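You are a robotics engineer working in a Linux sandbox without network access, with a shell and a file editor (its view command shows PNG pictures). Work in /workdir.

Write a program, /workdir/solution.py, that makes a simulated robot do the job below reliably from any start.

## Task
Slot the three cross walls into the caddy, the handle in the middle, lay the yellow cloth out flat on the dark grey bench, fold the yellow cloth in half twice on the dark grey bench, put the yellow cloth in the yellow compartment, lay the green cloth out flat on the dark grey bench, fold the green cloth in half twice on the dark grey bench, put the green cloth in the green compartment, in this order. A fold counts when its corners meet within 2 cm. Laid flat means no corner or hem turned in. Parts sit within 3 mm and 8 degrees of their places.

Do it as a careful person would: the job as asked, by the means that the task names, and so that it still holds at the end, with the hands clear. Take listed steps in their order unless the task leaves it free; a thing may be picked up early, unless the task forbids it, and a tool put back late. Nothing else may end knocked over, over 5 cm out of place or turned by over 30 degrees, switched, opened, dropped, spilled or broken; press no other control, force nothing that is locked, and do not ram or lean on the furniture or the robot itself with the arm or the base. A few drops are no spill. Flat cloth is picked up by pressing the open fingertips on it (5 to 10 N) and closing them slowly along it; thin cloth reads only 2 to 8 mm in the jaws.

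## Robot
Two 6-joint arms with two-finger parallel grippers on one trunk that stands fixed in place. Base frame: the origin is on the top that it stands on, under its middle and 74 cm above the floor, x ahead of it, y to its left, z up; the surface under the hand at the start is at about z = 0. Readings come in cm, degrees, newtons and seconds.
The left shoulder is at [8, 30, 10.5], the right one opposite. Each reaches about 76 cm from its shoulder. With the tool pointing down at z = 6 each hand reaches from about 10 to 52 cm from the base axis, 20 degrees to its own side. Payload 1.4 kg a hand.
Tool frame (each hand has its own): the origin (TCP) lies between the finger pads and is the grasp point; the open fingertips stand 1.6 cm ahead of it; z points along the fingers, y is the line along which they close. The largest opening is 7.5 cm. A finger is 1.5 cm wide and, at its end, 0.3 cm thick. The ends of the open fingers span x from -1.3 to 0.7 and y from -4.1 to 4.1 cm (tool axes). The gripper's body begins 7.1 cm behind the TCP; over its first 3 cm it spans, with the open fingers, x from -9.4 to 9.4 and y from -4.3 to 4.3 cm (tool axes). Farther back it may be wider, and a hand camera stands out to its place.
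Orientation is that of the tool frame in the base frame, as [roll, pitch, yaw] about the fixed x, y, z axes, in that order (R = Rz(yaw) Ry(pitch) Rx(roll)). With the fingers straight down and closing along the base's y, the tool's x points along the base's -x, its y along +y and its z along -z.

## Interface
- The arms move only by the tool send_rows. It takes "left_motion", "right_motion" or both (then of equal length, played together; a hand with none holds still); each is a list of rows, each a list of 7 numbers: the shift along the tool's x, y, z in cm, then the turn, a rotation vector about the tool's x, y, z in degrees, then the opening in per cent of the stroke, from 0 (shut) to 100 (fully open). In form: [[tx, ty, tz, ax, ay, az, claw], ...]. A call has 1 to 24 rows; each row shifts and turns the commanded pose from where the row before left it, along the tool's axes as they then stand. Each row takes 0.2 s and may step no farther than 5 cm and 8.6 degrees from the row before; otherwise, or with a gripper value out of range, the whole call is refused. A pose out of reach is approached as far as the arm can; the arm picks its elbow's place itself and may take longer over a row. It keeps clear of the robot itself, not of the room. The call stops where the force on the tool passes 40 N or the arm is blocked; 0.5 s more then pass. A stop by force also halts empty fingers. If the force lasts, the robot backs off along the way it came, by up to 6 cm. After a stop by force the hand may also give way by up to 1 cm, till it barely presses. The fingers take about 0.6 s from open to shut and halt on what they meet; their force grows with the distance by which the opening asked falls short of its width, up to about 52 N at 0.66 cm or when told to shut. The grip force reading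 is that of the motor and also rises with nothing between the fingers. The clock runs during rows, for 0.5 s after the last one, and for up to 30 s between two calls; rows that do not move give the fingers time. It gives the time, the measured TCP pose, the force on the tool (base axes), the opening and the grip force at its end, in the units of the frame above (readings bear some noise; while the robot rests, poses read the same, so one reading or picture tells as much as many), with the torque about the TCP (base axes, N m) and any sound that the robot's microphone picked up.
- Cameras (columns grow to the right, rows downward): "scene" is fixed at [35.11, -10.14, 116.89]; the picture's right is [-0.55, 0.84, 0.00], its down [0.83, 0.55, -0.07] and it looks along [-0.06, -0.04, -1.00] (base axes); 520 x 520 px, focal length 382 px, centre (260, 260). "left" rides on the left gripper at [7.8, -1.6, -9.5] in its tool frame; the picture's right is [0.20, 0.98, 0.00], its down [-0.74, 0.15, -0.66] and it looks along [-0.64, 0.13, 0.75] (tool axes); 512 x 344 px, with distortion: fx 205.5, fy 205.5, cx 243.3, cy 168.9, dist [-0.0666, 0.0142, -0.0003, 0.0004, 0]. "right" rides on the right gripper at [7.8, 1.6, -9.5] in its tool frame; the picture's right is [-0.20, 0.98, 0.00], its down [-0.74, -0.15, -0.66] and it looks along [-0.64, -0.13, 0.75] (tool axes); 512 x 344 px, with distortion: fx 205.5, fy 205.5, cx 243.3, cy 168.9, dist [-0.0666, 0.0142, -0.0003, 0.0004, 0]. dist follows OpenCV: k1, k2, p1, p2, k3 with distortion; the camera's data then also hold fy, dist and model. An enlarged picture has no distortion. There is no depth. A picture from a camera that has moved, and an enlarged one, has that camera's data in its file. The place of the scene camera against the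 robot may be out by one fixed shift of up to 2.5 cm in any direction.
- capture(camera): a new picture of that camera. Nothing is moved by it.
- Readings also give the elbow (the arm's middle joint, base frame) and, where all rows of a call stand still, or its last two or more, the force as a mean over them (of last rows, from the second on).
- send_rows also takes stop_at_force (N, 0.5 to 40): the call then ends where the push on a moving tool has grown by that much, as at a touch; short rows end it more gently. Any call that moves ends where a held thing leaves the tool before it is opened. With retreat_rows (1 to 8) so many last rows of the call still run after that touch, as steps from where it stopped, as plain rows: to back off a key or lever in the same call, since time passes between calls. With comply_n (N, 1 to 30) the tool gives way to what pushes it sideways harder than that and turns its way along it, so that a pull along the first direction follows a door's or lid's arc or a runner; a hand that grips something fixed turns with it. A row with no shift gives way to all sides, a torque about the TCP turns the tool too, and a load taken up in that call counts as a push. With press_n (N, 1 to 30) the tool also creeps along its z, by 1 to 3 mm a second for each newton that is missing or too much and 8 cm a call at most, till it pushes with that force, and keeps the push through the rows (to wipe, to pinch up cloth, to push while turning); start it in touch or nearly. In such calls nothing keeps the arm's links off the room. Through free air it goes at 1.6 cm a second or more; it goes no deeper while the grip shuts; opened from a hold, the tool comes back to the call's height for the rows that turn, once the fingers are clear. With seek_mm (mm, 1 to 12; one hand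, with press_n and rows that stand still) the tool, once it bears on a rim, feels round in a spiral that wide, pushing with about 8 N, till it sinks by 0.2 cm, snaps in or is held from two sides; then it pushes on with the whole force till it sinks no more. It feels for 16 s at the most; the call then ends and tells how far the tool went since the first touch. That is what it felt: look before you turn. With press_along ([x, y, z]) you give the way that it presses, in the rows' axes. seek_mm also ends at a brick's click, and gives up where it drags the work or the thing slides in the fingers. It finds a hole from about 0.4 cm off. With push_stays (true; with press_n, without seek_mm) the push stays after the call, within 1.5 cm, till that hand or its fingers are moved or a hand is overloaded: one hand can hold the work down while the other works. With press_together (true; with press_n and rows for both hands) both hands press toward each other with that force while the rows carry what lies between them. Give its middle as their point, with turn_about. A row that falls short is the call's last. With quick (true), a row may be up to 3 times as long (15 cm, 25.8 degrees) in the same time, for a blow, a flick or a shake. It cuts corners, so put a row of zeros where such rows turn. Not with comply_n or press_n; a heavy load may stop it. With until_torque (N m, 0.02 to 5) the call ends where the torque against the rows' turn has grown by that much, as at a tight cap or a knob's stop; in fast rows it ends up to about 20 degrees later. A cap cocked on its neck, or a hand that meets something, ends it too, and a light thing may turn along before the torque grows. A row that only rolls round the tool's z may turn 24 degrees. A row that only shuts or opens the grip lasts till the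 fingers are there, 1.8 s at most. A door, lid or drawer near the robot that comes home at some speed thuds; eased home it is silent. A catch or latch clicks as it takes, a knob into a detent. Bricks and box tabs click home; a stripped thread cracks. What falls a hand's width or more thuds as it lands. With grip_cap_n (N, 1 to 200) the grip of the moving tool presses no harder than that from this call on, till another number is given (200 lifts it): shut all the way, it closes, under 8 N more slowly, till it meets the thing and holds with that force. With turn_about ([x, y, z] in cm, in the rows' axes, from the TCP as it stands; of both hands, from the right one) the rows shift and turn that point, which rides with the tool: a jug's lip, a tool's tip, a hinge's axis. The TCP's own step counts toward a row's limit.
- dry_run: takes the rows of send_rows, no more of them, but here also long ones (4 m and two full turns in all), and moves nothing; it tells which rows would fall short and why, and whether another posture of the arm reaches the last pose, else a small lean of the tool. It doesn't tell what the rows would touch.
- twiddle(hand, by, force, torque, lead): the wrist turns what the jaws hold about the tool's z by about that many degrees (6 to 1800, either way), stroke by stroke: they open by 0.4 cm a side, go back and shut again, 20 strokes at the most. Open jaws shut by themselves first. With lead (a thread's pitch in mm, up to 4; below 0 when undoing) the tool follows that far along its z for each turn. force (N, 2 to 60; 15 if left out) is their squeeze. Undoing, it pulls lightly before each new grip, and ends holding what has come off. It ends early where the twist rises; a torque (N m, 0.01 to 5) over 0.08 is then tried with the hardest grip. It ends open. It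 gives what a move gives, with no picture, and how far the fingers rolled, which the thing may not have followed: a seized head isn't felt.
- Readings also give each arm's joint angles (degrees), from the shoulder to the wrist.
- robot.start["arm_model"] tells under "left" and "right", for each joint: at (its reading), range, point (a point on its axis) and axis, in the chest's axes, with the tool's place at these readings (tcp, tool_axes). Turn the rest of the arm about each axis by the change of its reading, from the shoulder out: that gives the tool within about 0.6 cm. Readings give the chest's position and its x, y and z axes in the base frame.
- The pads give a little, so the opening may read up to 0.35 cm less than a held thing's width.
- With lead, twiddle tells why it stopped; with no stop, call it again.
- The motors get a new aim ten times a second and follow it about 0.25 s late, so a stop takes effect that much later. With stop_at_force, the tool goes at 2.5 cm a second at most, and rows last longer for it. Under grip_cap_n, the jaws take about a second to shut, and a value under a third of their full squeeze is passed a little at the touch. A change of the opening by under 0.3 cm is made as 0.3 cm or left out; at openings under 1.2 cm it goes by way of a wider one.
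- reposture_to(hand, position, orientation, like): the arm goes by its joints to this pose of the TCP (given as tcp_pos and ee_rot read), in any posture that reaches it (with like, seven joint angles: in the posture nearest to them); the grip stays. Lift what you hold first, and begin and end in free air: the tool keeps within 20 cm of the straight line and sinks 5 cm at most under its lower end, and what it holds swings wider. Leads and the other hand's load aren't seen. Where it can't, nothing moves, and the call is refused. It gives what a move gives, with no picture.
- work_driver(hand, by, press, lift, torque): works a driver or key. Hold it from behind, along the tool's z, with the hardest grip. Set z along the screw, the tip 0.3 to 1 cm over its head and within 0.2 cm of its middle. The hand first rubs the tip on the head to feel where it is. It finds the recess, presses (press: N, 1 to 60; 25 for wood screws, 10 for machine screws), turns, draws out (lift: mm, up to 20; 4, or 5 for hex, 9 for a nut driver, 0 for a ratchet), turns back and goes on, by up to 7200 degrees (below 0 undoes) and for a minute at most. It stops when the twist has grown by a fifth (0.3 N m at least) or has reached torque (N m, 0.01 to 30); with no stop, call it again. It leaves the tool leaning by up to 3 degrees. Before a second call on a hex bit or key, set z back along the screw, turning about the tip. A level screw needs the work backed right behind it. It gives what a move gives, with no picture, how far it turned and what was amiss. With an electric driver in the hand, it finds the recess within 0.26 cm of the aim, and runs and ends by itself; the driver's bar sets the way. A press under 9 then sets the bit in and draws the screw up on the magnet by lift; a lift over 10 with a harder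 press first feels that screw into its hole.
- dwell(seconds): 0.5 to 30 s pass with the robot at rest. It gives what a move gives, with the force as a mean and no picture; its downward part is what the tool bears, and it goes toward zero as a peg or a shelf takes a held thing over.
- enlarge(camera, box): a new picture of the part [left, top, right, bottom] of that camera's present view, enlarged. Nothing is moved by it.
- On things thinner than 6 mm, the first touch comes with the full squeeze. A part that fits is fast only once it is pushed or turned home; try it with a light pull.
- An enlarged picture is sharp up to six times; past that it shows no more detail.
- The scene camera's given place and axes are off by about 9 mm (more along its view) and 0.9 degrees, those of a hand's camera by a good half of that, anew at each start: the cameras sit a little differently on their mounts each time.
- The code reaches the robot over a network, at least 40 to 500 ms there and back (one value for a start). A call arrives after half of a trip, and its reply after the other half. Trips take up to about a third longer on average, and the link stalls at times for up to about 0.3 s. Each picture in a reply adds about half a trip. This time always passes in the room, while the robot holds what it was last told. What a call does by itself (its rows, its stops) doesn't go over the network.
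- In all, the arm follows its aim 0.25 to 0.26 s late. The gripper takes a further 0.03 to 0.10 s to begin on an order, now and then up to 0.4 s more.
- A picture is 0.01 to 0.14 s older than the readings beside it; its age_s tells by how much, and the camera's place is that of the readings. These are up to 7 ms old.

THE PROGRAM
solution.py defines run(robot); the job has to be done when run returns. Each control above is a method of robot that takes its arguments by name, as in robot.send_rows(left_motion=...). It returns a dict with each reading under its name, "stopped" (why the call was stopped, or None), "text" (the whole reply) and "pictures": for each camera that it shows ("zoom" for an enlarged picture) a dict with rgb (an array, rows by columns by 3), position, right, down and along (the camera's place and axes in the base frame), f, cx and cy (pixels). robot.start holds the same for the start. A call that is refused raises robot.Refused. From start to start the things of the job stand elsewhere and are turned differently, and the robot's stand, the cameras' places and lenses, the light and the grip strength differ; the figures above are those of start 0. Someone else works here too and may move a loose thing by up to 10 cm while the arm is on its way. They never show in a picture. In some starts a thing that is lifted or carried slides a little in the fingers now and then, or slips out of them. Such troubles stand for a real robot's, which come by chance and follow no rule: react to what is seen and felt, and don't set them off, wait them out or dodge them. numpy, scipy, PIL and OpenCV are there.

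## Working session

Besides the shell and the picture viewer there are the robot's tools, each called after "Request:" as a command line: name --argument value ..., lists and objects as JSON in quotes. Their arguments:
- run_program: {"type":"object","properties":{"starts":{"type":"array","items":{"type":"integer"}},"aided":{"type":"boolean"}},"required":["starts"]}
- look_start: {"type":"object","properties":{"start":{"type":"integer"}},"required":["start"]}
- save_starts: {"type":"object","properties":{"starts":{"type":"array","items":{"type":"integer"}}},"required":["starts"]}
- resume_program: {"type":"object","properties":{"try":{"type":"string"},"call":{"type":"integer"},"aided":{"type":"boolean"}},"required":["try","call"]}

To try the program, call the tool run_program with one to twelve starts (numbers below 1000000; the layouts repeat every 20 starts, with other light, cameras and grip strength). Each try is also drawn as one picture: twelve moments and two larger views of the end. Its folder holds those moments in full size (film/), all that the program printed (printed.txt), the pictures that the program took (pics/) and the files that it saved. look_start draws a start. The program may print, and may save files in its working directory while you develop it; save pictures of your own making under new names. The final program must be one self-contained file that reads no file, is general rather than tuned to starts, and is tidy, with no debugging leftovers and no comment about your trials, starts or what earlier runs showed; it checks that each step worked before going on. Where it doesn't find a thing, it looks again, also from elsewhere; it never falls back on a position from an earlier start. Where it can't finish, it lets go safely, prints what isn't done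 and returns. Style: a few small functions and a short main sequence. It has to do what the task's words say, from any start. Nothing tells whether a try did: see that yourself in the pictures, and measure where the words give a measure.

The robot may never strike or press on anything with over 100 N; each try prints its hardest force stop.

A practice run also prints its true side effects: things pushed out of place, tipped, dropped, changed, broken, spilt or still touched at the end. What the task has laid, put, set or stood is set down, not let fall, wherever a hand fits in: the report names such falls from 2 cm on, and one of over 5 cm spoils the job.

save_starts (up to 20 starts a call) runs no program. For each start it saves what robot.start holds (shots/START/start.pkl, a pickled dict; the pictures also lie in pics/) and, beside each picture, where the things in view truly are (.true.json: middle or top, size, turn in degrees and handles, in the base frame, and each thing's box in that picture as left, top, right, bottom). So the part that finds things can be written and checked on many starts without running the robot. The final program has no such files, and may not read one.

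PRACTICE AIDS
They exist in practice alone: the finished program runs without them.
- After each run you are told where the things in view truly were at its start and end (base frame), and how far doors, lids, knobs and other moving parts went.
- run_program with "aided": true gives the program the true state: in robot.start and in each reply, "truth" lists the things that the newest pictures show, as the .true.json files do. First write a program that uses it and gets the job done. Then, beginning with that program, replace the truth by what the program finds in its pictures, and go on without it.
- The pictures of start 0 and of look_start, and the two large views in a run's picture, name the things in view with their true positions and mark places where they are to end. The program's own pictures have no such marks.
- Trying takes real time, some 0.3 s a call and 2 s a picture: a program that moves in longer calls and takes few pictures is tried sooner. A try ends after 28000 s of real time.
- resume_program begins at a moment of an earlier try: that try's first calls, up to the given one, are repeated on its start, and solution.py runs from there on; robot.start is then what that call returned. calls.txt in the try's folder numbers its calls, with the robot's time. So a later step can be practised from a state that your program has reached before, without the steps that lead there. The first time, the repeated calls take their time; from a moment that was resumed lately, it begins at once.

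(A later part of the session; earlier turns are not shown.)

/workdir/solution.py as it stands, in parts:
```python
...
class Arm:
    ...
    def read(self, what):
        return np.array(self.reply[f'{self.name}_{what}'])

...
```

```bash
cd /workdir && cat src/c_view.py src/d_fit.py
```

```text
# ---------------------------------------------------------------- cameras


class View(Placed):
    """A picture and its camera."""

    def __init__(self, picture):
        self.rgb = np.ascontiguousarray(picture['rgb'], np.uint8)
        self.origin = np.array(picture['position'], float)
        self.axes = Rotation.from_matrix(np.column_stack([picture[k] for k in ('right', 'down', 'along')])).as_matrix()
        self.focal = np.array([picture['f'], picture.get('fy', picture['f'])], float)
        self.centre = np.array([picture['cx'], picture['cy']], float) - .5
        self.lens = np.array(picture.get('dist', np.zeros(5)), float)
        self.size = np.array(self.rgb.shape[1::-1])

    def bend(self, q):
        """Lens distortion of normalised picture points."""
        k1, k2, p1, p2, k3 = self.lens
        x, y = q[..., 0], q[..., 1]
        r = np.minimum(x * x + y * y, 4)
        return np.stack([x * k + 2 * p1 * x * y + p2 * (r + 2 * x * x), y * k + p1 * (r + 2 * y * y) + 2 * p2 * x * y], -1)

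    def pixels(self, points):
        local = (np.asarray(points) - self.origin) @ self.axes
        return self.centre + self.focal * self.bend(local[..., :2] / np.maximum(local[..., 2:], 1e-3))

    def rays(self, pixels):
        goal = q = (np.asarray(pixels) - self.centre) / self.focal
        for _ in range(12):
            q = q + goal - self.bend(q)
        return np.concatenate([q, np.ones_like(q[..., :1])], -1) @ self.axes.T

    def ground(self, pixels, z=0.):
        rays = self.rays(pixels)
        return self.origin + rays * (z - self.origin[2]) / rays[..., 2:]

    def holds(self, pixels, border=1):
        return ((pixels >= border) & (pixels <= self.size - 1 - border)).all(-1)

    def sample(self, points, image=None):
        """The colours (or the values of `image`) seen at a two-dimensional array of points."""
        pixels = np.clip(self.pixels(points), -9, 9999).astype(np.float32)
        return cv2.remap(self.rgb if image is None else image, pixels[..., 0], pixels[..., 1], cv2.INTER_LINEAR)


def true_eye(arm):
    """The hand's camera as it truly sits on the tool."""
    return arm.eye.carried(ORIGIN, (arm.error[9:12], turn(arm.error[12:])))


def reading_of(arm, view):
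    """What the arm read when its camera took this picture."""
    return carried(ORIGIN, arm.eye.pose, view.pose)


def mounted(arm, view):
    """A hand camera's picture, with the camera where it truly was."""
    return view.placed(*true_eye(arm).carried(ORIGIN, arm.true(reading_of(arm, view))).pose)


def capture(robot, camera):
    return View(robot.capture(camera=camera)['pictures'][camera])


def enlarge(robot, camera, view, points):
    """A new picture of the part of `view` that holds the points."""
    pixels = view.pixels(points).reshape(-1, 2)
    half = np.clip((np.ptp(pixels, axis=0) / view.size).max() / 2, 1 / 12, 1 / 2) * view.size
    middle = np.clip((pixels.min(0) + pixels.max(0)) / 2, half, view.size - half)
    box = [int(round(v)) for v in (*(middle - half), *(middle + half))]
    return View(robot.enlarge(camera=camera, box=box)['pictures']['zoom'])


def look(arm, points=None):
    """A new picture from the hand, enlarged round the points."""
    if points is None:
        return mounted(arm, capture(arm.robot, arm.name))
    eye = true_eye(arm).carried(ORIGIN, arm.pose)
    return enlarge(arm.robot, arm.name, eye, points).carried(arm.eye.carried(ORIGIN, arm.reading).pose, eye.pose)


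def viewpoint(arm, points, merit, leans=(10, 25, 40), clear=0.):
    """A pose on the arm's own side from which its camera shows the points, along a line of sight of high `merit`."""
    middle, found = points.mean(0), []
    for radius, angle, height in itertools.product(range(20, 51, 5), range(-110, 111, 10), (11, 18)):
        tip = at(arm.base + radius * heading(angle), height)
        if tip[1] * arm.side < 11 or dist(tip, (0, 0)) < 22 or min(dist(tip, p) for p in points) < clear:
            continue
        for lean, skew in itertools.product(leans, (-50, -25, 0, 25, 50)):
            pose = tip, tool(bearing(middle - tip) + skew, lean)
            view = arm.eye.carried(ORIGIN, pose)
            pixels, way = view.pixels(points), middle - view.origin
            shown = view.holds(pixels, 10) & (pixels[:, 1] < np.clip(abs(pixels[:, 0] - view.centre[0]) + 90, 125, 230))
            if dist(view.origin, arm.base) > 13:
                found.append((shown.mean() + merit(unit(way)) - np.linalg.norm(way) / 100, len(found), pose))
    return next(pose for _, _, pose in sorted(found, reverse=True) if arm.margin(*pose) > 6)


# ---------------------------------------------------------------- finding the plywood parts

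BENCH, WOOD, LIT_WOOD, CUT, YELLOW, GREEN, HIDDEN = range(7)
COLOURS = np.array([[120, 117, 125], [140, 110, 55], [220, 180, 105], [62, 44, 38], [220, 178, 50], [85, 145, 85], [0, 0, 0.]])
CONTRAST = np.array([[.25, .25, .25], [1, -1, 0], [.5, .5, -1]]).T
PITCH = 18.8
SEEN = .17  # the share of its edges that a picture must show of a thing


class Body(Placed):
    """A thing made of boxes (x, y and z range, and what its x, y and z faces show)."""

    def __init__(self, boxes):
        self.boxes, (self.origin, self.axes) = boxes, ORIGIN
        spans = np.sort(np.array([box[:3] for box in boxes], float))
        self.low, self.high, self.faces = spans[..., 0], spans[..., 1], np.array([box[3] for box in boxes])

    def point(self, *local):
        return self.origin + self.axes @ np.array(local, float)

    def corners(self):
        return np.array([self.point(*p) for p in itertools.product(*zip(self.low.min(0), self.high.max(0)))])

    def gap(self, point):
        local = (point - self.origin) @ self.axes
        return np.linalg.norm(local - np.clip(local, self.low, self.high), axis=1).min()

    def cast(self, origin, rays):
        """How far each ray goes to this body, and what it meets there."""
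        start, rays = (origin - self.origin) @ self.axes, (rays @ self.axes)[:, None] + 1e-9
        a, b = (self.low - start) / rays, (self.high - start) / rays
        near = np.minimum(a, b)
        depth = np.where((near.max(-1) < np.maximum(a, b).min(-1)) & (near.max(-1) > 0), near.max(-1), np.inf)
        box, each = depth.argmin(1), np.arange(len(depth))
        return depth[each, box], self.faces[box, near[each, box].argmax(-1)]

    def edges(self, step):
        """Points along all box edges, and the edges' directions."""
        points, ways = [], []
        for low, high in zip(self.low, self.high):
            for k in range(3):
                count = int(round((high[k] - low[k]) / step))
                spans = [(low[i], high[i]) if high[i] - low[i] > .05 else (high[i],) for i in range(3)]
                spans[k] = low[k] + (np.arange(count) + .5) / max(count, 1) * (high[k] - low[k])
                grid = np.stack(np.meshgrid(*spans), -1).reshape(-1, 3)
                points.append(grid)
                ways.append(np.tile(np.eye(3)[k], (len(grid), 1)))
        return self.origin + np.concatenate(points) @ self.axes.T, np.concatenate(ways) @ self.axes.T


UPRIGHT = (CUT, WOOD, CUT)
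CADDY = Body([((-20.2, 20.2), (-9.2, 9.2), (0, .5), (CUT, WOOD, LIT_WOOD)),
              ((.35, 18.5), (-9.1, 9.1), (.5, .52), (YELLOW,) * 3), ((-18.5, -.35), (-9.1, 9.1), (.5, .52), (GREEN,) * 3)]
             + [(x, (side * 9.2, side * 9.7), z, UPRIGHT) for side in (-1, 1)
                for x, z in [((-20.2, 20.2), (0, 1.5))] + [((end * a, end * b), (1.5, 4)) for end in (-1, 1)
                                                           for a, b in ((.3, PITCH - .3), (PITCH + .3, 20.2))]])
END_WALL = Body([((-9.1, 9.1), (-.25, .25), (0, 1), UPRIGHT), ((-10.1, 10.1), (-.25, .25), (1, 3.5), UPRIGHT)])
HANDLE_WALL = Body(END_WALL.boxes + [((-3.45, 3.45), (-.25, .25), (5.3, 6.2), (HIDDEN, WOOD, CUT)),
                                     ((-4.2, 4.2), (-.25, .25), (3.5, 4.4), (HIDDEN, WOOD, CUT))]
                   + [((side * 2.6, side * 3.7), (-.25, .25), (4.4, 5.3), (HIDDEN, WOOD, HIDDEN)) for side in (-1, 1)])
REST = Body([((-5.6, 5.6), (-4.3, 4.3), (0, .5), (CUT, CUT, WOOD))]
            + [((side * 4, side * 5.6), (-4.3, 4.3), (.5, 1.5), (WOOD, WOOD, WOOD)) for side in (-1, 1)])
PLACES = {-3.2: END_WALL, 0: HANDLE_WALL, 3.2: END_WALL}


def rest_with(places):
    """The rest with walls standing at these places across it."""
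    return Body(REST.boxes + [(x, np.add(y, place), np.add(z, .5), faces)
                              for place in places for x, y, z, faces in PLACES[place].boxes])


def hand_of(arm):
    """The gripper, as something that hides what is behind it."""
    half = arm.width / 2
    return Body([((back, .9), (side * (half - .1), side * (half + thick)), z, (HIDDEN,) * 3) for side in (-1, 1)
                 for back, thick, z in ((-1.5, .9, (-2, .2)), (-2.2, 1.5, (-4.5, -2)), (-4, 2.6, (-9, -4.5)))]
                + [((-4.5, 1.5), (-5.5, 5.5), (-20, -8.5), (HIDDEN,) * 3)]).placed(*arm.pose)


def outline(view, body, others, step):
    """The edge points of `body` that show: points, pixels, normals in the picture and the change of colour there."""
    points, ways = body.edges(step)
    pixels = view.pixels(points)
    along = view.pixels(points + .05 * ways) - pixels
    normals = along[:, ::-1] * [1, -1] / (np.linalg.norm(along, axis=1, keepdims=True) + 1e-9)
    depth = (points - view.origin) @ view.axes[:, 2]
    keep = view.holds(pixels, 3) & (depth > 2)
    points, pixels, normals, depth = points[keep], pixels[keep], normals[keep], depth[keep]
    seen, near = [], []
    for side in (-.3, .3):
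        rays = view.rays(pixels + side * normals)
        ranges, faces = np.array([b.cast(view.origin, rays) for b in (body, *others)]).transpose(1, 0, 2)
        near.append(ranges.min(0))
        seen.append(np.where(np.isinf(near[-1]), BENCH, faces[ranges.argmin(0), np.arange(len(rays))]).astype(int))
    keep = (seen[0] != seen[1]) & (np.maximum(*seen) < HIDDEN) & (abs(np.minimum(*near) - depth) < .25)
    before, after = COLOURS[seen[0][keep]], COLOURS[seen[1][keep]]
    change = (after - before) @ CONTRAST / (before + after).mean(1, keepdims=True) * 2
    return points[keep], pixels[keep], normals[keep], change


def edge_strength(view, pixels, normals, change, offsets, blur):
    """How well the picture shows each expected edge at each offset along its normal."""
    image = view.rgb.astype(np.float32)
    spots = (pixels[:, None] + offsets[:, None] * normals[:, None]).astype(np.float32)
    profiles = cv2.remap(cv2.GaussianBlur(image, (0, 0), .5), spots[..., 0], spots[..., 1], cv2.INTER_CUBIC,
                         borderMode=cv2.BORDER_REPLICATE)
    spacing = offsets[1] - offsets[0]
    light = ndimage.gaussian_filter1d(profiles.mean(-1), 6 * blur / spacing, axis=1) + 10
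    slope = ndimage.gaussian_filter1d(profiles, blur / spacing, axis=1, order=1) @ CONTRAST / (light[..., None] * spacing)
    size = np.linalg.norm(change, axis=1)
    match = np.einsum('nlk,nk->nl', slope, change / size[:, None])
    match -= .5 * np.sqrt(np.maximum((slope ** 2).sum(-1) - match ** 2, 0))
    return np.tanh(np.maximum(match, 0) * 2.5 * (blur + 1) / size[:, None])


def freedoms(pivot, shifts=(), turns=()):
    """Ways in which a body may be off, one usual error each: rows of (turn in radians, shift of the base's origin)."""
    return np.array([np.r_[0, 0, 0, shift] for shift in shifts]
                    + [np.r_[np.radians(t), np.cross(pivot, np.radians(t))] for t in turns])


def fit(view, body, ways, others=(), step=.6):
    """Move `body` in the given ways till its edges lie on those in the picture; gives it and the share found."""
    rng, amounts, spread = np.random.default_rng(0), np.zeros(len(ways)), np.eye(len(ways))
    for blur in (5, 2.5, 1.2, .8, .8):
        points, pixels, normals, change = outline(view, body, others, step * (2 if blur > 2 else 1))
        if len(points) < 12:
            return body, 0.
        motion = np.cross(ways[:, None, :3], points) + ways[:, None, 3:]
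        slopes = ((view.pixels(points + .01 * motion) - pixels) * normals).sum(-1) / .01
        offsets = np.arange(-24, 24.1) * blur / 2
        strength, each = edge_strength(view, pixels, normals, change, offsets, blur), np.arange(len(points))
        move = np.zeros(len(ways))
        if blur > 1:
            wide = ndimage.gaussian_filter1d(strength, 1.5, axis=1)
            wide[:, [0, -1]] = 0
            spread = np.linalg.inv(np.eye(len(ways)) / 2 + slopes @ slopes.T / len(points) / (6 * blur) ** 2)
            for _ in range(10):
                tries = rng.multivariate_normal(move, spread, 500)
                score = wide[each, np.clip(np.rint(tries @ slopes * 2 / blur) + 24, 0, 48).astype(int)].mean(1)
                elite = tries[np.argsort(-score + .003 * ((tries + amounts) ** 2).sum(1))[:40]]
                move, spread = elite.mean(0), .8 * np.cov(elite.T) + .2 * spread
        for width in (2 * blur, 1.3 * blur, blur):
            pull = strength ** 3 * np.exp(-.5 * ((offsets - (move @ slopes)[:, None]) / (2 * width)) ** 2)
            peak = np.clip(pull.argmax(1), 3, 45)[:, None] + np.arange(-3, 4)
            mass = strength[each[:, None], peak] ** 4 + 1e-12
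            found = (mass * offsets[peak]).sum(1) / mass.sum(1)
            weight = np.minimum(strength[each, peak[:, 3]] * 2, 1) ** 2 / (1 + ((found - move @ slopes) / width) ** 2) ** 2
            information = (slopes * weight) @ slopes.T / (2 * blur ** 2)
            move = np.linalg.solve(information + np.eye(len(ways)), (slopes * weight) @ found / (2 * blur ** 2) - amounts)
        amounts += move
        twist = move @ ways
        rotation, middle = Rotation.from_rotvec(twist[:3]).as_matrix(), points.mean(0)
        body = body.placed(middle + np.cross(twist[:3], middle) + twist[3:] + rotation @ (body.origin - middle),
                           rotation @ body.axes)
    return body, float(weight.mean())


def on_bench(body, shift, turn_by, rise=0., tilt=0.):
    """The ways in which a thing that stands on the bench may seem to be off."""
    return freedoms(body.origin, np.diag([shift, shift, rise]), np.diag([tilt, tilt, turn_by]))


def upright(body):
    return body.placed(at(body.origin), turn(bearing(body.axes[:, 0]) * UP))


def tints(view):
    """How yellow, how green and how brown each pixel is, from 0 to 1."""
    r, g, b = cv2.GaussianBlur(view.rgb.astype(np.float32), (0, 0), .7).transpose(2, 0, 1)
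    warm, green = (np.minimum(r, g) - b) / (np.maximum(r, g) + 20), (g - np.maximum(r, b)) / (g + 20)
    return {'yellow': np.clip((warm - .2) / .12, 0, 1) * (r > .92 * g) * (g > .68 * r),
            'green': np.clip((green - .06) / .08, 0, 1),
            'brown': np.clip(((r - b) / (r + 20) - .1) / .1, 0, 1) * (r > g)}


def ground_grid(low, high, cell, z=0.):
    x, y = np.meshgrid(np.arange(low[0], high[0], cell), np.arange(low[1], high[1], cell), indexing='ij')
    return np.stack([x, y, np.full_like(x, z)], -1)


def within(local, half_x, half_y, middle_x=0.):
    return 1. * (abs(local[..., 0] - middle_x) < half_x) * (abs(local[..., 1]) < half_y)


def best_match(grid, maps, pattern, reach, angles):
    """The place, turn and score at which `pattern` (a weight for each map, from a thing's own x and y) fits best."""
    cell = grid[1, 0, 0] - grid[0, 0, 0]
    reach = round(reach / cell) * cell
    around, found = ground_grid((-reach, -reach), (reach + cell / 2,) * 2, cell), []
    for angle in angles:
        weights = pattern(around @ turn(angle * UP))
        score = sum(cv2.filter2D(np.float32(m), -1, np.float32(w), borderType=cv2.BORDER_CONSTANT) for m, w in zip(maps, weights))
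        spot = np.unravel_index(score.argmax(), score.shape)
        found.append((score[spot] / np.maximum(weights, 0).sum(), angle, spot))
    score, angle, spot = max(found)
    return at(grid[spot]), angle, score


def spot_caddy(view):
    """The caddy's rough place, from its two coloured floors."""
    def pattern(local):
        ring = within(local, 25, 14.5) - within(local, 21.5, 11)
        return [within(local, 9, 9, side * PITCH / 2) - ring for side in (1, -1)]

    grid, tint = ground_grid((-15, -45), (65, 45), 1, .5), tints(view)
    place, angle, score = best_match(grid, [view.sample(grid, tint[c]) for c in ('yellow', 'green')], pattern, 29, range(0, 360, 6))
    return CADDY.placed(place, turn(angle * UP)) if score > .4 else None


def spot_rest(view, caddy, walls):
    """The rest, in which walls stand at these places, or None."""
    def pattern(local):
        def footprint(extra):
            return np.max([within(local, 5.6 + extra, 4.3 + extra)]
                          + [within(local - y * Y, 10.1 + extra, .7 + extra) for y in walls], 0)
        return [footprint(0) - .7 * (footprint(4) - footprint(1.5))]

    grid, tint = ground_grid((-15, -60), (60, 15), .5, 1.5), tints(view)
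    cloth = ndimage.binary_dilation(ndimage.binary_opening(view.sample(grid, tint['yellow']) > .5, np.ones((19, 19))), iterations=12)
    brown = view.sample(grid, tint['brown']) * ~cloth * (1 - within((grid - caddy.origin) @ caddy.axes, 21, 10.5))
    for _ in range(4):
        place, angle, _ = best_match(grid, [brown], pattern, 17, range(-90, 90, 5))
        rest = rest_with(walls).placed(place, turn(angle * UP))
        rest, share = fit(view, rest, on_bench(rest, 1, 5), [caddy])
        if share > SEEN:
            return rest
        brown *= np.linalg.norm(grid - place, axis=-1) > 9
    return None
```

```bash
cd /workdir && cat src/e_calibrate.py src/f_cell.py src/z_dev.py e9.py mk.sh lg.sh
```

```text
# ---------------------------------------------------------------- measuring the robot's own errors

FINGER_ENDS = np.array([[.5, -3.95, 0], [.5, 3.95, 0]])
USUAL_ERROR = np.array([.3, .25, .3, 2.2, 2, 2.5, .8, .8, .25, .5, .35, .5, .35, .35, .35])


def finger_apex(image, guess):
    """The pixel of the dark fingertip that stands up near `guess` in a grey picture, or None."""
    scale, reach = 4, 30
    patch = cv2.warpAffine(image, np.c_[scale * np.eye(2), scale * (reach - guess)], (2 * scale * reach,) * 2, flags=cv2.INTER_CUBIC)
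    patch = cv2.GaussianBlur(patch, (0, 0), 2)
    dark, light = np.percentile(patch[-60:], 12), np.percentile(patch[:120], 30)
    for _ in range(2):
        labels, count = ndimage.label(patch < (dark + light) / 2)
        rows, columns = np.nonzero(labels == 1 + np.argmax(np.bincount(labels[-1], minlength=count + 2)[1:]))
        if len(rows) < 500 or rows.min() < 20 or light < 1.2 * dark:
            return None
        top, middle = rows.min(), int(columns[rows < rows.min() + 5].mean())
        light = np.median(patch[top - 16:top - 8, max(middle - 10, 0):middle + 10])
    apex = np.array([columns[rows < top + 5].mean(), top]) / scale + guess - reach
    return apex if dist(apex, guess) < 24 else None


def fingertips(arm, views):
    """The pixels of the open fingertips; blending the pictures evens out what lies behind them."""
    greys = np.float32([view.rgb.max(-1) for view in (arm.eye, *views)])
    found = [[apex for image in (greys.max(0), greys.mean(0), greys[0]) if (apex := finger_apex(image, guess)) is not None]
             for guess in arm.eye.pixels(FINGER_ENDS)]
    if not all(found):
        raise Lost(f'the {arm.name} camera does not show the fingertips')
    return np.array([np.median(apexes, axis=0) for apexes in found])


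class Sighting:
    """Where one hand picture shows the caddy."""

    def __init__(self, arm, view, caddy):
        self.arm, self.view, view = arm, view, mounted(arm, view)
        body, self.share = fit(view, caddy, freedoms(view.origin, 1.8 * np.eye(3), 3 * np.eye(3)), [hand_of(arm)])
        self.seen = carried(body.pose, view.pose, ORIGIN)

    def misfit(self, caddy):
        """How far the picture is from what the arm's errors and the caddy's place predict, in usual errors."""
        pose = self.arm.true(reading_of(self.arm, self.view))
        tip, axes = carried(pose, carried(self.seen, ORIGIN, mounted(self.arm, self.view).pose), caddy.pose)
        return np.r_[(tip - pose[0]) / .15, turn_of(axes @ pose[1].T) / .3] * (self.share > .25)


def solve_errors(arms, sightings, caddy):
    """Set the arms' errors to those that explain the sightings best; gives the caddy and each sighting's misfit."""
    tips = {arm: fingertips(arm, [s.view for s in sightings if s.arm is arm]) for arm in arms}

    def apply(x):
        for arm, error in zip(arms, x[3:].reshape(len(arms), -1)):
            arm.error = error * USUAL_ERROR
        return caddy.placed(caddy.origin + at(x), turn(x[2] * UP) @ caddy.axes)

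    def misfits(x):
        body = apply(x)
        off = np.concatenate([s.misfit(body) for s in sightings]
                             + [np.ravel(true_eye(arm).pixels(FINGER_ENDS) - tips[arm]) / .4 for arm in arms])
        return np.r_[off / (1 + (off / 2) ** 2) ** .25, x[:3] / 5, x[3:]]

    caddy = apply(optimize.least_squares(misfits, np.zeros(3 + 15 * len(arms)), ftol=1e-4).x)
    return caddy, [abs(s.misfit(caddy)).max() if s.share > .25 else np.inf for s in sightings]


class Cell:
    """The robot and what it knows of the things on the bench."""

    def __init__(self, robot):
        self.robot = robot
        self.arms = self.left, self.right = Arm(robot, 'left'), Arm(robot, 'right')
        self.scene = self.given = View(robot.start['pictures']['scene'])
        self.caddy = self.rest = None
        self.waiting, self.slotted = list(PLACES), []  # the walls in the rest and in the caddy

    def overhead(self, points=None):
        """A new picture from the scene camera, enlarged round the points."""
        view = capture(self.robot, 'scene') if points is None else enlarge(self.robot, 'scene', self.scene, points)
        return view.carried(self.given.pose, self.scene.pose)

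    def stand_aside(self, right=-65., left=-5., radius=25.):
        """Draw the hands in toward these bearings from their bases."""
        drive({arm: arm.route(*arm.reaching(at(arm.base + radius * heading(angle), 14), (5, 0, 0)), 13)
               for arm, angle in zip(self.arms, (left, right))})

    def slot(self, index):
        """The wall for a slot (-1, 0 or 1) at its place."""
        wall = END_WALL if index else HANDLE_WALL
        return wall.placed(self.caddy.point(index * PITCH, 0, .5), self.caddy.axes @ turn(90 * UP))

    def screens(self):
        """What may hide a thing from a camera."""
        return [hand_of(arm) for arm in self.arms] + [self.slot(index) for index in self.slotted]

    def locate(self, view, body, others=(), shift=1., turn_by=2.5):
        """The thing on the bench where this picture shows it."""
        found, share = fit(view, body, on_bench(body, shift, turn_by, .25, .4), [*self.screens(), *others])
        note(f'   locate share {share:.2f} moved {found.origin - body.origin} {turn_of(found.axes @ body.axes.T)}')  # dev
        keep(view, [found], self.screens() + list(others))  # dev
        if share < SEEN:
            raise Lost('a part is not where it was')
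        return found

    def search(self, what, spot):
        """What `spot` finds in a scene picture, with the arms out of the way here or there."""
        for right, left in ((-65, -5), (-100, 30), (10, -5)):
            self.stand_aside(right, left)
            found = spot(self.overhead())
            if found is not None:
                return found
        raise Trouble(f'{what} was not found')

    def find_caddy(self):
        rough = self.search('the caddy', spot_caddy)
        self.caddy = upright(self.locate(self.overhead(rough.corners()), rough, turn_by=4))

    def find_rest(self):
        self.rest = self.search('the wall rest', lambda view: spot_rest(view, self.caddy, self.waiting))


def survey(cell):
    """Measure, on the caddy, how far the arms and the cameras are off."""
    for attempt in range(3):
        rough = (attempt == 0 and spot_caddy(cell.scene)) or cell.search('the caddy', spot_caddy)
        rough, _ = fit(cell.overhead() if attempt else cell.scene, rough, on_bench(rough, 1.5, 3, 2, .6))
        seen, share = fit(cell.overhead(rough.corners()), rough, on_bench(rough, .4, 1, 1.5, .6))
        sightings = []
        for toward, lean in ((115, 15), (80, 40), (40, 10)):
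            drive({arm: arm.route(*viewpoint(arm, seen.edges(6)[0], lambda way: -abs(wrap(bearing(way) + arm.side * toward)) / 60,
                                             [lean]), 13) for arm in cell.arms})
            sightings += [Sighting(arm, capture(cell.robot, arm.name), upright(seen)) for arm in cell.arms]
        cell.caddy, misfits = solve_errors(cell.arms, sightings, upright(seen))
        note(f'survey share {share:.2f} {A(*[s.share for s in sightings])} misfits {A(*misfits)} caddy {cell.caddy.origin} {turn_of(cell.caddy.axes)[2]:.2f}')  # dev
        for arm in cell.arms:
            arm.aim = arm.pose
            note(f'   {arm.name} {arm.error}')  # dev
        if share > SEEN and sorted(misfits)[-2] < 4:
            cell.scene = cell.scene.carried(seen.pose, cell.caddy.pose)
            return
    raise Trouble('the cameras do not agree on the caddy')
import time, pickle, builtins, traceback
np.set_printoptions(precision=2, suppress=True, linewidth=200)
T0=time.time(); DEV={'n':0,'truth':{},'t':0,'calls':0}
def note(*a): builtins.print(*a,file=open('log.txt','a'))
def A(*v): return np.array(v,float)
class Spy:
    def __init__(s,robot): s.r=robot; s.start=robot.start; s.Refused=robot.Refused; s.see(robot.start)
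    def see(s,r):
        if r.get('truth') is not None and r.get('pictures'): DEV['truth']=r['truth']
        DEV['t']=r.get('t',DEV['t'])
    def __getattr__(s,k):
        def f(**kw):
            DEV['calls']+=1
            r=getattr(s.r,k)(**kw); s.see(r)
            if r.get('stopped'): note('   STOP',DEV['calls'],str(r['stopped'])[:150])
            if 'out of reach' in r.get('text',''): note('   TEXT',DEV['calls'],[l[:500] for l in r['text'].split('\n') if 'reach' in l])
            return r
        return f
def log(a,what=''):
    p,R=a.pose
    note(f"  {what} {a.name[0]} t={DEV['t']} c={DEV['calls']} real={time.time()-T0:.0f} tip={p} d={p-a.aim[0]} dR={turn_of(R@a.aim[1].T).round(1)} F={a.read('wrist_force')} w={a.width}")
def things(name): return [t for t in DEV['truth'] if t['name']==name]
def true_wall(cell,goal):
    W=things('end wall')+things('handle wall'); C=things('cloth caddy')
    if not W or not C: return None
    w=min(W,key=lambda t:dist(t['centre'],goal.origin)); c=C[0]; R=turn(wrap(c['yaw']-90,180)*UP)
    d=(A(*w['centre'])-at(c['centre']))@R; d[0]=wrap(d[0],PITCH); d[2]-=.5+w['size'][2]/2
    return f"{d} yaw {wrap(w['yaw']-c['yaw'],180):.0f} tilt {w['tilt']} z {w['foot_top_z']} caddy {c['centre'][:2]} {c['yaw']}"
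def keep_image(im,tag=''):
    DEV['n']+=1; cv2.imwrite(f"k{DEV['n']:03d}_{DEV['calls']}{tag}.jpg",np.ascontiguousarray(im[...,::-1]))
def keep(v,bodies,others=()):
    im=v.rgb.copy()
    for b in bodies:
        for u in outline(v,b,list(others),.4)[1]:
            x,y=u.round().astype(int); im[y,x]=(255,0,255)
    keep_image(im)
def safe(f,*a,**k):
    try: return f(*a,**k)
    except Trouble as e: note('   TROUBLE',e)
def true_cloth(cell,colour,patch=None):
    T=things(colour+' cloth'); C=things('cloth caddy') or [DEV.get('cad')]
    if not T: return 'unseen'
    c=DEV['cad']=C[0]; t=T[0]
    P=np.array([carried((A(*p),np.eye(3)),(at(c['centre']),turn(wrap(c['yaw']-90,180)*UP)),cell.caddy.pose)[0] for p in t['own_corners']])
    D=sorted(np.linalg.norm(a-b) for a,b in itertools.combinations(P,2))
    s=f"TRUE open {t['lies_open']} top {t['top_z']} d {A(*D).round(1)} corners {' '.join(str(p.round(1)) for p in P)}"
    if patch is not None and D[0]>20: s+=f" err {A(*[min(dist(p,q) for p in P) for q in patch.corners]).round(1)}"
    return s
def keep_patch(v,patch):
    g=ground_grid(patch.origin-22,patch.origin+22,.11)[::-1,::-1]; im=v.sample(g)
    for c in patch.corners: cv2.circle(im,tuple(int(x) for x in ((g[0,0]-c)[1::-1]/.11)),3,(255,0,255),1)
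    keep_image(im,'c')
class _P(pickle.Pickler):
    def persistent_id(s,o):
        if isinstance(o,type) and globals().get(o.__name__) is o: return o.__name__
        if isinstance(o,Spy): return 'ROBOT'
def _new(c): return c.__new__(c)
class _P2(_P):
    def reducer_override(s,o):
        if not isinstance(o,type) and globals().get(type(o).__name__) is type(o): return (object.__new__,(type(o),),o.__dict__)
        return NotImplemented
def mark(cell,name,**extra):
    note(f"## {name} call {DEV['calls']+DEV.get('base',0)} t={DEV['t']}")
    with open(f'cp_{name}.pkl','wb') as f: _P2(f).dump((cell,extra,DEV['calls']+DEV.get('base',0),DEV.get('cad')))
def restore(robot,run,name):
    spy=Spy(robot)
    class U(pickle.Unpickler):
        def persistent_load(s,k): return spy if k=='ROBOT' else globals()[k]
    import glob
    cell,extra,DEV['base'],DEV['cad']=U(open(f'/workdir/runs/{run}/cp_{name}.pkl','rb')).load()
    return cell,extra
def run(robot):
    cell=Cell(Spy(robot))
    try:
        survey(cell); cell.find_rest()
        note('rest',cell.rest.origin,things('wall rest')[0]['centre'],things('cloth caddy')[0]['centre'])
        for index in (0,1,-1): mark(cell,f'wall{index}'); slot_wall(cell,index)
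        cell.home=cell.rest.pose; mark(cell,'rest')
        move_rest(cell,A(11,cell.caddy.origin[1]-18,0)); note(things('wall rest'))
        mark(cell,'cloth')
        colour=DEV['colour']='yellow'
        p=lay_flat(cell,colour); mark(cell,'flat',p=p); p=fold_once(cell,colour,p); mark(cell,'once',p=p); p=fold_twice(cell,colour,p); mark(cell,'twice',p=p)
        log(cell.right,'end')
    except Exception: note(traceback.format_exc())
cd /workdir; cat src/[a-y]_*.py src/z_dev.py $1 > solution.py
# lg.sh RUN STARTS PATTERN [WIDTH]
for s in $2; do echo "--- $s"; grep -v "^  File\|^    [a-z~^]\|^      *[~^]\|Traceback" runs/$1_start$s/log.txt | grep -- "$3" | sed 's/ real=[0-9]*//; s/  */ /g; s/\[ /[/g; s/ \]/]/g' | cut -c1-${4:-200}; done
```

```bash
cd /workdir && cat src/g_walls.py
```

```text
# ---------------------------------------------------------------- the walls

HOVER, CARRY, WALL_OPENING = 4.6, 10.5, 2.6


def plan_grasp(cell, wall, goal):
    """The cost, the wall's pose, its goal and the hand's pose on it, for the best grasp that suits both; or None."""
    arm, found = cell.right, []
    depth = 3.7 if wall.high[:, 2].max() > 4 else 1.8
    for lean, offset, *flips in itertools.product(range(0, 41, 5), (2, 0, -2, -4) if depth < 2 else (2, 0), (0, 180), (0, 180)):
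        grasp = np.array([offset, 0, depth]), tool(0, lean)
        ends = [(body.origin, body.axes @ turn(flip * UP)) for body, flip in zip((wall, goal), flips)]
        poses = [carried(grasp, ORIGIN, end) for end in ends]
        margin = min(arm.margin(*raised(pose, height)) for pose in poses for height in (0, HOVER + 3))
        lenses = [arm.eye.carried(ORIGIN, pose).origin for pose in poses]
        room = min(min(dist(lens, arm.base) - 8, cell.caddy.gap(lens) - 3) for lens in lenses)
        if margin > 4 and room > 0:
            found.append((lean + abs(offset) + 6 * max(3 - room, 0) + max(10 - margin, 0), *ends, grasp))
    return min(found, key=lambda plan: plan[0], default=None)


def grip(arm, holder, pose, look_at, opening, widths):
    """Close the fingers at `pose` on a part of `holder`, corrected by what `look_at` makes of the hand's picture."""
    arm.move(*arm.route(*raised(pose, HOVER), 12, opening))
    pose = carried(pose, holder.pose, look_at(look(arm)).pose)
    arm.move(*arm.route(*raised(pose, 2.5), 0)[3:], step=2)
    arm.move(pose, step=1.3)
    settle(arm, tries=1)
    log(arm, 'before grip')  # dev
    arm.move((None, None, 0), (None, None, 0), grip=1.5)
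    log(arm, 'gripped')  # dev
    if not widths[0] < arm.width < widths[1]:
        raise Lost('the fingers missed')
    return pose


def sight_wall(cell, wall, caddy, doubt=1.):
    """The wall, which is in or over the caddy, where the left camera shows it along its length and in height."""
    corners = np.r_[wall.corners() + doubt * UP, wall.corners() * [1, 1, 0]]
    view = look(cell.left, np.r_[corners + 4 * X, corners - 4 * X])
    found, caddy_share = fit(view, caddy, freedoms(view.origin, .5 * np.eye(3), np.eye(3)), [wall, *cell.screens()])
    keep(view, [found], [wall] + cell.screens())  # dev
    view = view.carried(found.pose, caddy.pose)
    along, across, up = wall.axes.T
    ways = freedoms(cell.right.pose[0], [.6 * doubt * along, .03 * across, .4 * doubt * up], [2.5 * doubt * across, .2 * up])
    found, share = fit(view, wall, ways, [caddy, *cell.screens()])
    note(f'   shares {caddy_share:.2f} {share:.2f} moved {(found.origin - wall.origin) @ wall.axes} {turn_of(wall.axes.T @ found.axes)}')  # dev
    keep(view, [found], [caddy] + cell.screens())  # dev
    if min(share, caddy_share) < SEEN:
        raise Lost('the wall is not to be seen')
    return found


def in_plane(wall, goal):
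    """The wall, put in the plane of its slot."""
    tip, axes = carried(wall.pose, goal.pose, ORIGIN)
    return wall.placed(*carried((tip * [1, 0, 1], turn(turn_of(axes) * Y)), ORIGIN, goal.pose))


def offset_of(wall, goal):
    """How far the wall's worse end is from its goal along its length, across it and in height."""
    return np.abs([(wall.point(end, 0, 0) - goal.point(end, 0, 0)) @ goal.axes for end in (-10, 10)]).max(0)


def align_wall(cell, wall, goal):
    """Bring the held wall right over its slot; gives the wall in the hand's axes and the caddy as the hand sees it."""
    arm = cell.right
    for attempt in range(5):
        caddy, pose = cell.locate(look(arm), cell.caddy, [wall.carried(ORIGIN, arm.pose)]), arm.pose
        if attempt < 2:
            wall = sight_wall(cell, wall.carried(ORIGIN, pose), caddy, 2.5 if attempt == 0 else 1).carried(pose, ORIGIN)
        held, over = wall.carried(ORIGIN, pose), goal.placed(*raised(goal.carried(cell.caddy.pose, caddy.pose).pose, HOVER))
        note(f'  align off {offset_of(held, over)} true {true_wall(cell, goal)}')  # dev
        if attempt and (offset_of(held, over) < (.25, .2, .6)).all():
            break
        arm.move(carried(pose, held.pose, over.pose), step=1.5, spin=3)
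        settle(arm, within=.1, tries=2)
    return wall, caddy


def press_home(cell, wall, seat, caddy, end):
    """Get the wall, whose ends are in the slots, down to the floor: dip one end, set it against the side, and level."""
    arm = cell.right
    seen = sight_wall(cell, in_plane(wall.carried(ORIGIN, arm.pose), seat), caddy)
    note(f'  half off {offset_of(seen, seat)} {(seen.origin - seat.origin) @ seat.axes} true {true_wall(cell, seat)}')  # dev
    if offset_of(seen, seat)[2] > 2.3:
        return False
    wall = seen.carried(arm.pose, ORIGIN)
    arm.move(*[carried(ORIGIN, wall.pose, (seat.point(end * along, 0, up), seat.axes @ turn(end * dip * Y)))
               for along, up, dip in ((-.35, 1.4, 1), (-.35, 1, 4), (.45, 1, 4), (.6, 0, 0), (.3, -.4, 0))], step=.35, spin=1.2)
    log(arm, 'down')  # dev
    seen = sight_wall(cell, in_plane(wall.carried(ORIGIN, arm.pose), seat), caddy)
    note(f'  home off {offset_of(seen, seat)} {(seen.origin - seat.origin) @ seat.axes} true {true_wall(cell, seat)}')  # dev
    return offset_of(seen, seat)[2] < .45


def seat_wall(cell, wall, goal):
    """Lower the held wall (given in the hand's axes) into its slot, swaying it once it is in the slot's mouth."""
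    arm, drift = cell.right, 0.
    for attempt in range(6):
        wall, caddy = align_wall(cell, wall, goal)
        seat = goal.carried(cell.caddy.pose, caddy.pose)
        (tip, axes), across = carried(ORIGIN, wall.pose, seat.pose), seat.axes[:, 1]
        arm.move((tip + 2 * UP - drift * across, axes), step=.5)
        log(arm, 'mouth')  # dev
        note(f'     true {true_wall(cell, goal)}', look(arm) and true_wall(cell, goal))  # dev
        arm.move(*[(tip + height * UP + (sway - drift) * across,)
                   for height, sway in ((1.9, .45), (1.8, -.45), (1.7, .45), (1.6, -.45), (1.4, 0))], step=.4)
        log(arm, 'half down')  # dev
        if arm.pose[0][2] < tip[2] + 2.2 and press_home(cell, wall, seat, caddy, (-1) ** (attempt + len(cell.slotted))):
            return
        held = wall.carried(ORIGIN, arm.pose)
        seat = goal.carried(cell.caddy.pose, cell.locate(look(arm), cell.caddy, [held]).pose)
        drift = np.clip(drift + .6 * (held.origin - seat.origin) @ across, -.35, .35)
        note(f'  stuck drift {drift:.2f} {across} true {true_wall(cell, goal)}')  # dev
        arm.move((tip + 2 * UP, axes), (tip + (HOVER + 1.5) * UP,), step=1)
    raise Trouble('a wall does not go down in its slot')


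def slot_wall(cell, index):
    """Take a wall from the rest and put it in this slot."""
    arm, goal = cell.right, cell.slot(index)
    walls = {place: PLACES[place].placed(cell.rest.point(0, place, .5), cell.rest.axes)
             for place in cell.waiting if bool(place) == bool(index)}
    plans = {place: plan for place, wall in walls.items() if (plan := plan_grasp(cell, wall, goal))}
    if not plans:
        raise Trouble('no grasp suits both the rest and the slot')
    place = min(plans, key=lambda place: plans[place][0])
    _, start, end, grasp = plans[place]
    note(f'== slot {index} place {place} grasp {grasp[0]} lean {np.degrees(np.arcsin(grasp[1][0, 2])):.0f}')  # dev
    goal = goal.placed(*end)
    lookout = viewpoint(cell.left, np.r_[goal.corners(), goal.corners() + 7 * UP],
                        lambda way: 2 * min(abs(way @ goal.axes[:, 1]), .7), clear=13)
    pose = grip(arm, cell.rest, carried(grasp, ORIGIN, start), lambda view: cell.locate(view, cell.rest, [cell.caddy]),
                WALL_OPENING, (.25, .7))
    cell.left.move(*cell.left.route(*lookout, 13, 0))
    cell.waiting.remove(place)
    cell.rest = rest_with(cell.waiting).placed(*cell.rest.pose)
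    arm.move(raised(pose, HOVER), step=1.5)
    arm.move(*arm.route(*raised(carried(grasp, ORIGIN, end), HOVER + 3), grasp[0][2] + CARRY), step=2.5, spin=5)
    seat_wall(cell, goal.carried(carried(grasp, ORIGIN, end), ORIGIN), goal)
    arm.move((None, None, WALL_OPENING), (None, None, WALL_OPENING), raised(arm.pose, 6), step=2, grip=1)
    cell.slotted.append(index)
    note(f'  released {true_wall(cell, goal)}')  # dev


def move_rest(cell, place, axes=None):
    """Carry the empty rest, by one of its rails, to this place."""
    arm, rest, found = cell.right, cell.rest, []
    turns = [axes @ turn(flip * UP) for flip in (0, 180)] if axes is not None else [turn(a * UP) for a in range(0, 360, 15)]
    for rail, yaw, lean, goal in itertools.product((-4.8, 4.8), (-90, 90), (0, 10, 20), turns):
        grasp = np.array([rail, 1.6 * np.sign(yaw), .75]), tool(yaw, lean)
        poses = [carried(grasp, ORIGIN, end) for end in (rest.pose, (place, goal))]
        margin = min(arm.margin(*pose) for pose in poses)
        room = min(min(dist(p, arm.base) + 2, dist(p, (0, 0))) for pose in poses for p in (pose[0], arm.eye.carried(ORIGIN, pose).origin))
        found.append((min(margin, 12) + min(room, 18) - lean / 10 - np.linalg.norm(turn_of(goal @ rest.axes.T)) / 60, len(found), *poses))
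    _, _, start, end = max(found)
    note(f'== move rest {start[0]} {arm.attitude(*start)} -> {end[0]} {arm.attitude(*end)}')  # dev
    pose = grip(arm, rest, start, lambda view: cell.locate(view, rest, [cell.caddy]), 3.6, (1.2, 2))
    arm.move(raised(pose, .5), raised(end, .5), step=2, spin=4)
    arm.move(raised(end, -.1), step=.8)
    arm.move((None, None, 3.6), (None, None, 3.6), raised(end, 6), step=2, grip=1)
    cell.rest = upright(cell.locate(look(arm), rest.carried(start, end), [cell.caddy]))
```

```bash
cd /workdir && cat src/h_cloth.py
```

```text
# ---------------------------------------------------------------- seeing the cloths

SIDE, CELL = 28.2, .2
DIAGONALS = np.array([[1, 1, 0], [-1, 1, 0], [-1, -1, 0], [1, -1, 0.]])


class Patch(Placed):
    """A cloth's outline, with the rectangle round it, whose x lies within 45 degrees of the base's."""

    def __init__(self, points):
        self.points, self.area = points, len(points) * CELL ** 2
        middle, _, angle = cv2.minAreaRect(np.float32(points[:, :2]))
        self.origin, self.axes = at(middle), turn(wrap(angle, 90) * UP)
        local = (points - self.origin) @ self.axes
        self.size = np.ptp(local, axis=0)[:2] + CELL
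        reach = local @ DIAGONALS.T
        self.corners = np.array([points[r > r.max() - CELL].mean(0) for r in reach.T]) + CELL / 2 * DIAGONALS @ self.axes.T

    @property
    def angle(self):
        return bearing(self.axes[:, 0])


def cloth_patch(cell, view, colour):
    """The largest patch of this colour on the bench, or None."""
    grid = ground_grid((-25, -102), (62, 2), CELL, .15)
    mask = view.sample(grid, tints(view)[colour]) > .5
    for body in (cell.caddy, cell.rest):
        mask &= ~within((grid - body.origin) @ body.axes, *(body.high.max(0)[:2] + 1.2)).astype(bool)
    labels, count = ndimage.label(ndimage.binary_opening(mask, iterations=2))
    sizes = np.bincount(labels.ravel(), minlength=2)[1:]
    if sizes.max() * CELL ** 2 < 40:
        return None
    return Patch(at([0, 0], -.15) + grid[ndimage.binary_fill_holes(labels == 1 + sizes.argmax())])


def see_cloth(cell, colour, expected):
    """The cloth from above, with the arms out of the way of the place where it is expected."""
    for _ in range(3):
        if expected[1] < -42:
            cell.stand_aside(right=35, radius=36)
        else:
            cell.stand_aside()
        around = expected + 24 * DIAGONALS
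        view = cell.overhead(None if expected[1] < -42 else around)
        patch = cloth_patch(cell, view, colour) or cloth_patch(cell, cell.overhead(), colour)
        if patch is None:
            expected = at([30, -85 - expected[1]])
        elif (patch.origin[1] < -42) == (expected[1] < -42):
            note(f'  see {colour} at {patch.origin[:2]} {patch.angle:.1f} size {patch.size} area {patch.area:.0f} {true_cloth(cell, colour, patch)}')  # dev
            keep_patch(view, patch)  # dev
            return patch
        else:
            expected = patch.origin
    raise Trouble(f'the {colour} cloth was not found')


# ---------------------------------------------------------------- handling the cloths

PINCH = 5.5


def least_lean(arm, stops):
    """The least lean at which the hand reaches all stops (point, yaw), or None."""
    return next((lean for lean in range(0, 41, 5) if all(arm.margin(p, tool(yaw, lean)) > 5 for p, yaw in stops)), None)


def press(spots, opening, depth=1.):
    """Press open fingertips on the bench at a pose for each arm, so that both fingers bear."""
    arms = list(spots)
    drive({arm: arm.route(*raised(pose, 2.5), 9, opening) for arm, pose in spots.items()})
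    settle(*arms, within=.2, tries=2)
    drive({arm: [raised(pose, -.5)] for arm, pose in spots.items()}, step=1)
    drive({arm: [(at(arm.aim[0], arm.pose[0][2] - depth),)] for arm in arms})
    steps, last = dict.fromkeys(arms, 1.2), dict.fromkeys(arms, 0.)
    for _ in range(5):
        plans = {}
        for arm in arms:
            axis = unit(np.cross(UP, arm.aim[1][:, 1]))
            moment = arm.read('moment') @ axis
            log(arm, f'level {moment:.2f}')  # dev
            if abs(moment) > .016 * opening and steps[arm] > .4:
                steps[arm] /= 2 if moment * last[arm] < 0 else 1
                plans[arm], last[arm] = [(None, turn(-np.sign(moment) * steps[arm] * axis) @ arm.aim[1])], moment
        if not plans:
            break
        drive(plans)


def pinch(spots):
    """Gather a ridge of cloth between the fingers at a pose for each arm."""
    press(spots, PINCH)
    openings = [*np.linspace(PINCH, 1.3, 8)[1:], 0]
    for rows in ([[0, 0, .011 * (-1) ** i, 0, 0, 0, 100 * w / STROKE] for i, w in enumerate(openings)], [[0] * 7]):
        reply = next(iter(spots)).robot.send_rows(**{arm.name + '_motion': rows for arm in spots})
    for arm in spots:
        arm.reply, arm.opening = reply, 0
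        log(arm, 'pinched')  # dev


def slide(cell, patch, goal, angle):
    """Press on the cloth's middle and slide it round the arm's base to the goal, turning it by `angle`."""
    arm, start = cell.right, patch.origin
    ends = np.array([[dist(p, arm.base), bearing(p - arm.base)] for p in (start, goal)])
    shares = np.linspace(0, 1, int(max(dist(start, goal) / 3, abs(angle) / 6)) + 2)
    path = np.array([at(arm.base + radius * heading(way)) for radius, way in ends[0] + shares[:, None] * (ends[1] - ends[0])])
    found = []
    for yaw in range(-180, 180, 10):
        yaws = yaw + angle * shares
        lean = least_lean(arm, [(p + z * UP, y) for p, y in zip(path[::2], yaws[::2]) for z in (-1, 3)] + [(goal + 3 * UP, yaws[-1])])
        if lean is not None:
            sideways = np.mean([abs(step @ heading(y + 90)) for step, y in zip(np.diff(path, axis=0), yaws)])
            found.append((sideways + lean / 30, yaw, lean))
    if not found:
        raise Trouble('the cloth is out of reach')
    _, yaw, lean = min(found)
    note(f' slide {start} -> {goal} by {angle:.0f} yaw {yaw} lean {lean}')  # dev
    press({arm: (start, tool(yaw, lean))}, STROKE)
    tip, axes = arm.aim
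    arm.move(*[(p + tip[2] * UP, turn(angle * t * UP) @ axes) for p, t in zip(path[1:], shares[1:])], step=1.8, spin=4)
    log(arm, 'slid')  # dev
    arm.move((at(goal, 6),), step=2)


def fold_place(cell):
    return at([cell.right.base[0] + 26, cell.caddy.origin[1] - 14.5 - SIDE / 2])


def lay_flat(cell, colour):
    """Bring the cloth, flat and square, to where both hands reach it."""
    goal, expected = fold_place(cell), at([25, -62])
    for _ in range(5):
        patch = see_cloth(cell, colour, expected)
        if dist(patch.origin, goal) < 2 and abs(patch.angle) < 6:
            return patch
        far = dist(patch.origin, goal) > 20
        expected = goal + (at([1, -6]) if far else 0)
        swing = bearing(expected - cell.right.base) - bearing(patch.origin - cell.right.base)
        slide(cell, patch, expected, min((-patch.angle, 90 - patch.angle), key=lambda angle: abs(angle - swing / 2)))
    raise Trouble(f'the {colour} cloth could not be laid flat')


LAYING = [(-2, 13.5, 18), (4, 11, 22), (10, 6.5, 26), (15, 2.2, 30), (17, 1.3, 30)]  # ahead, height and the fingers' tilt


def fold(cell, points, yaws, way, start):
    """Pinch a ridge at the points, lift it till both halves hang, and lay them down from `start` along `way`."""
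    middle, paths = np.mean(list(points.values()), axis=0), {}
    shifts = [(0 * UP, 0), (10 * UP, 10)] + [(start - middle + ahead * way + height * UP, tilt) for ahead, height, tilt in LAYING]
    for arm, point in points.items():
        for lean in range(0, 41, 5):
            paths[arm] = [(point + shift, turn(tilt * np.cross(UP, way)) @ tool(yaws[arm], lean)) for shift, tilt in shifts]
            if min(arm.margin(*pose) for pose in paths[arm]) > 4:
                break
        else:
            raise Trouble('the fold is out of reach')
        note(f' fold {arm.name} {point} lean {lean}', A(*[arm.margin(*pose) for pose in paths[arm]]))  # dev
    pinch({arm: path[0] for arm, path in paths.items()})
    drive({arm: path[1:3] for arm, path in paths.items()}, step=1.5)
    for arm in paths: log(arm, 'hung'); look(arm)  # dev
    note('   hung', true_cloth(cell, DEV['colour']))  # dev
    drive({arm: path[3:] for arm, path in paths.items()}, step=1.5)
    look(cell.right); note('   laid', true_cloth(cell, DEV['colour']))  # dev
    drive({arm: [(path[-1][0] + .5 * way + .5 * UP, None, 2.5), (path[-1][0] + 3.5 * way + 5 * UP,)] for arm, path in paths.items()},
          step=1.5, grip=1)


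def fold_once(cell, colour, patch):
    left, right = patch.corners[:2].mean(0), patch.corners[2:].mean(0)
    across = unit(right - left)
    way = np.cross(across, UP)
    fold(cell, {cell.left: left + 2 * across, cell.right: right - 2 * across}, dict.fromkeys(cell.arms, bearing(across)),
         way, patch.origin - 9 * way)
    return see_cloth(cell, colour, patch.origin)


def fold_twice(cell, colour, patch):
    near, far = patch.corners[1:3].mean(0), patch.corners[[0, 3]].mean(0)
    way = -np.cross(UP, unit(far - near))
    fold(cell, {cell.right: (near + far) / 2}, {cell.right: bearing(far - near)}, way, patch.origin - 7 * way)
    return see_cloth(cell, colour, patch.origin)
```

View /workdir/start0/pics/000_scene.png

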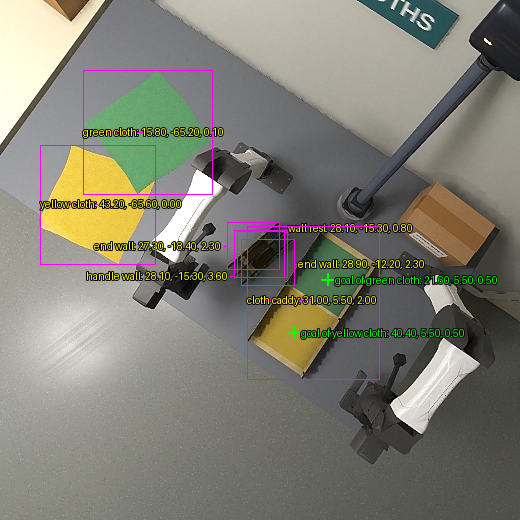

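```bash
cd /workdir && cat e12.py e11.py ed.py mont.py; grep "^##" runs/022_start*/log.txt | grep cloth; ls runs | tail -20; bash mk.sh e9.py; python3 -c "import ast;ast.parse(open('solution.py').read())"
```

```text
def run(robot):
    cell,_=restore(robot,'022_start6','wall1')
    for a in cell.arms: a.reply=robot.start
    s=cell.slot(1)
    for e in (-9.45,9.45): keep_image(look(cell.left,s.point(e,0,3.5)+2.5*np.r_[np.eye(3),-np.eye(3)]).rgb,'z')
    keep_image(look(cell.right).rgb,'z'); note(true_wall(cell,s),cell.right.attitude(*cell.right.pose),cell.right.joints(*cell.right.pose))
    keep_image(cell.overhead(s.corners()+[[-3,-3,0],[3,3,0]]*4).rgb,'z')
def run(robot):
    robot=Spy(robot)
    robot.start=dict(robot.start); robot.start['pictures']={n:robot.capture(camera=n)['pictures'][n] for n in ('left','right','scene')}
    arm=Arm(robot,'right'); arm.opening=0
    def see(w):
        capture(robot,'right'); note(w,DEV['t'],arm.pose[0],arm.attitude(*arm.pose),arm.width,arm.read('grasp_force'),arm.read('wrist_force'),[(t['centre'],t['yaw']) for t in things('wall rest')],[(t['centre'],t['yaw'],t['foot_top_z']) for t in things('end wall') if t['centre'][1]>-15])
    see('start')
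    for i in range(8):
        arm.move(raised(arm.aim,.7)); see(i)
    robot.dwell(seconds=3); see('wait')
def sub(f,a,b,n=1):
    f='/workdir/src/'+f
    s=open(f).read(); assert s.count(a)>=1,(f,a); assert n==0 or s.count(a)==1,(f,a,s.count(a)); open(f,'w').write(s.replace(a,b))
def cut(f,a,b,new):
    "replace from the start of a up to the start of b (b=None: to the end)"
    f='/workdir/src/'+f
    s=open(f).read(); i=s.index(a); j=len(s) if b is None else s.index(b,i+1); open(f,'w').write(s[:i]+new+s[j:])
import sys
from PIL import Image, ImageDraw
def mont(files, out, cols=3, scale=1.0):
    ims=[Image.open(f).convert('RGB') for f in files]
    ims=[i.resize((int(i.width*scale),int(i.height*scale)),Image.LANCZOS) for i in ims]
    w=max(i.width for i in ims); h=max(i.height for i in ims)
    rows=(len(ims)+cols-1)//cols
    M=Image.new('RGB',(w*cols,h*rows))
    for k,(i,f) in enumerate(zip(ims,files)):
        ImageDraw.Draw(i).text((3,3),f.split('/')[-1],fill=(255,0,255))
        M.paste(i,(k%cols*w,k//cols*h))
    M.save(out)
if __name__=='__main__':
    mont(sys.argv[4:],sys.argv[1],int(sys.argv[2]),float(sys.argv[3]))
runs/022_start1/log.txt:## cloth call 99 t=176.3
runs/022_start10/log.txt:## cloth call 111 t=186.0
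runs/022_start11/log.txt:## cloth call 113 t=176.7
runs/022_start2/log.txt:## cloth call 128 t=211.2
runs/022_start3/log.txt:## cloth call 94 t=174.2
runs/022_start4/log.txt:## cloth call 96 t=162.1
runs/022_start5/log.txt:## cloth call 98 t=167.1
runs/022_start7/log.txt:## cloth call 103 t=183.0
runs/022_start8/log.txt:## cloth call 111 t=191.7
runs/022_start9/log.txt:## cloth call 99 t=180.4
019_start8
020_start8
021_start0
021_start2
021_start5
021_start8
022_start0
022_start1
022_start10
022_start11
022_start2
022_start3
022_start4
022_start5
022_start6
022_start7
022_start8
022_start9
023_start6
024_start6
```

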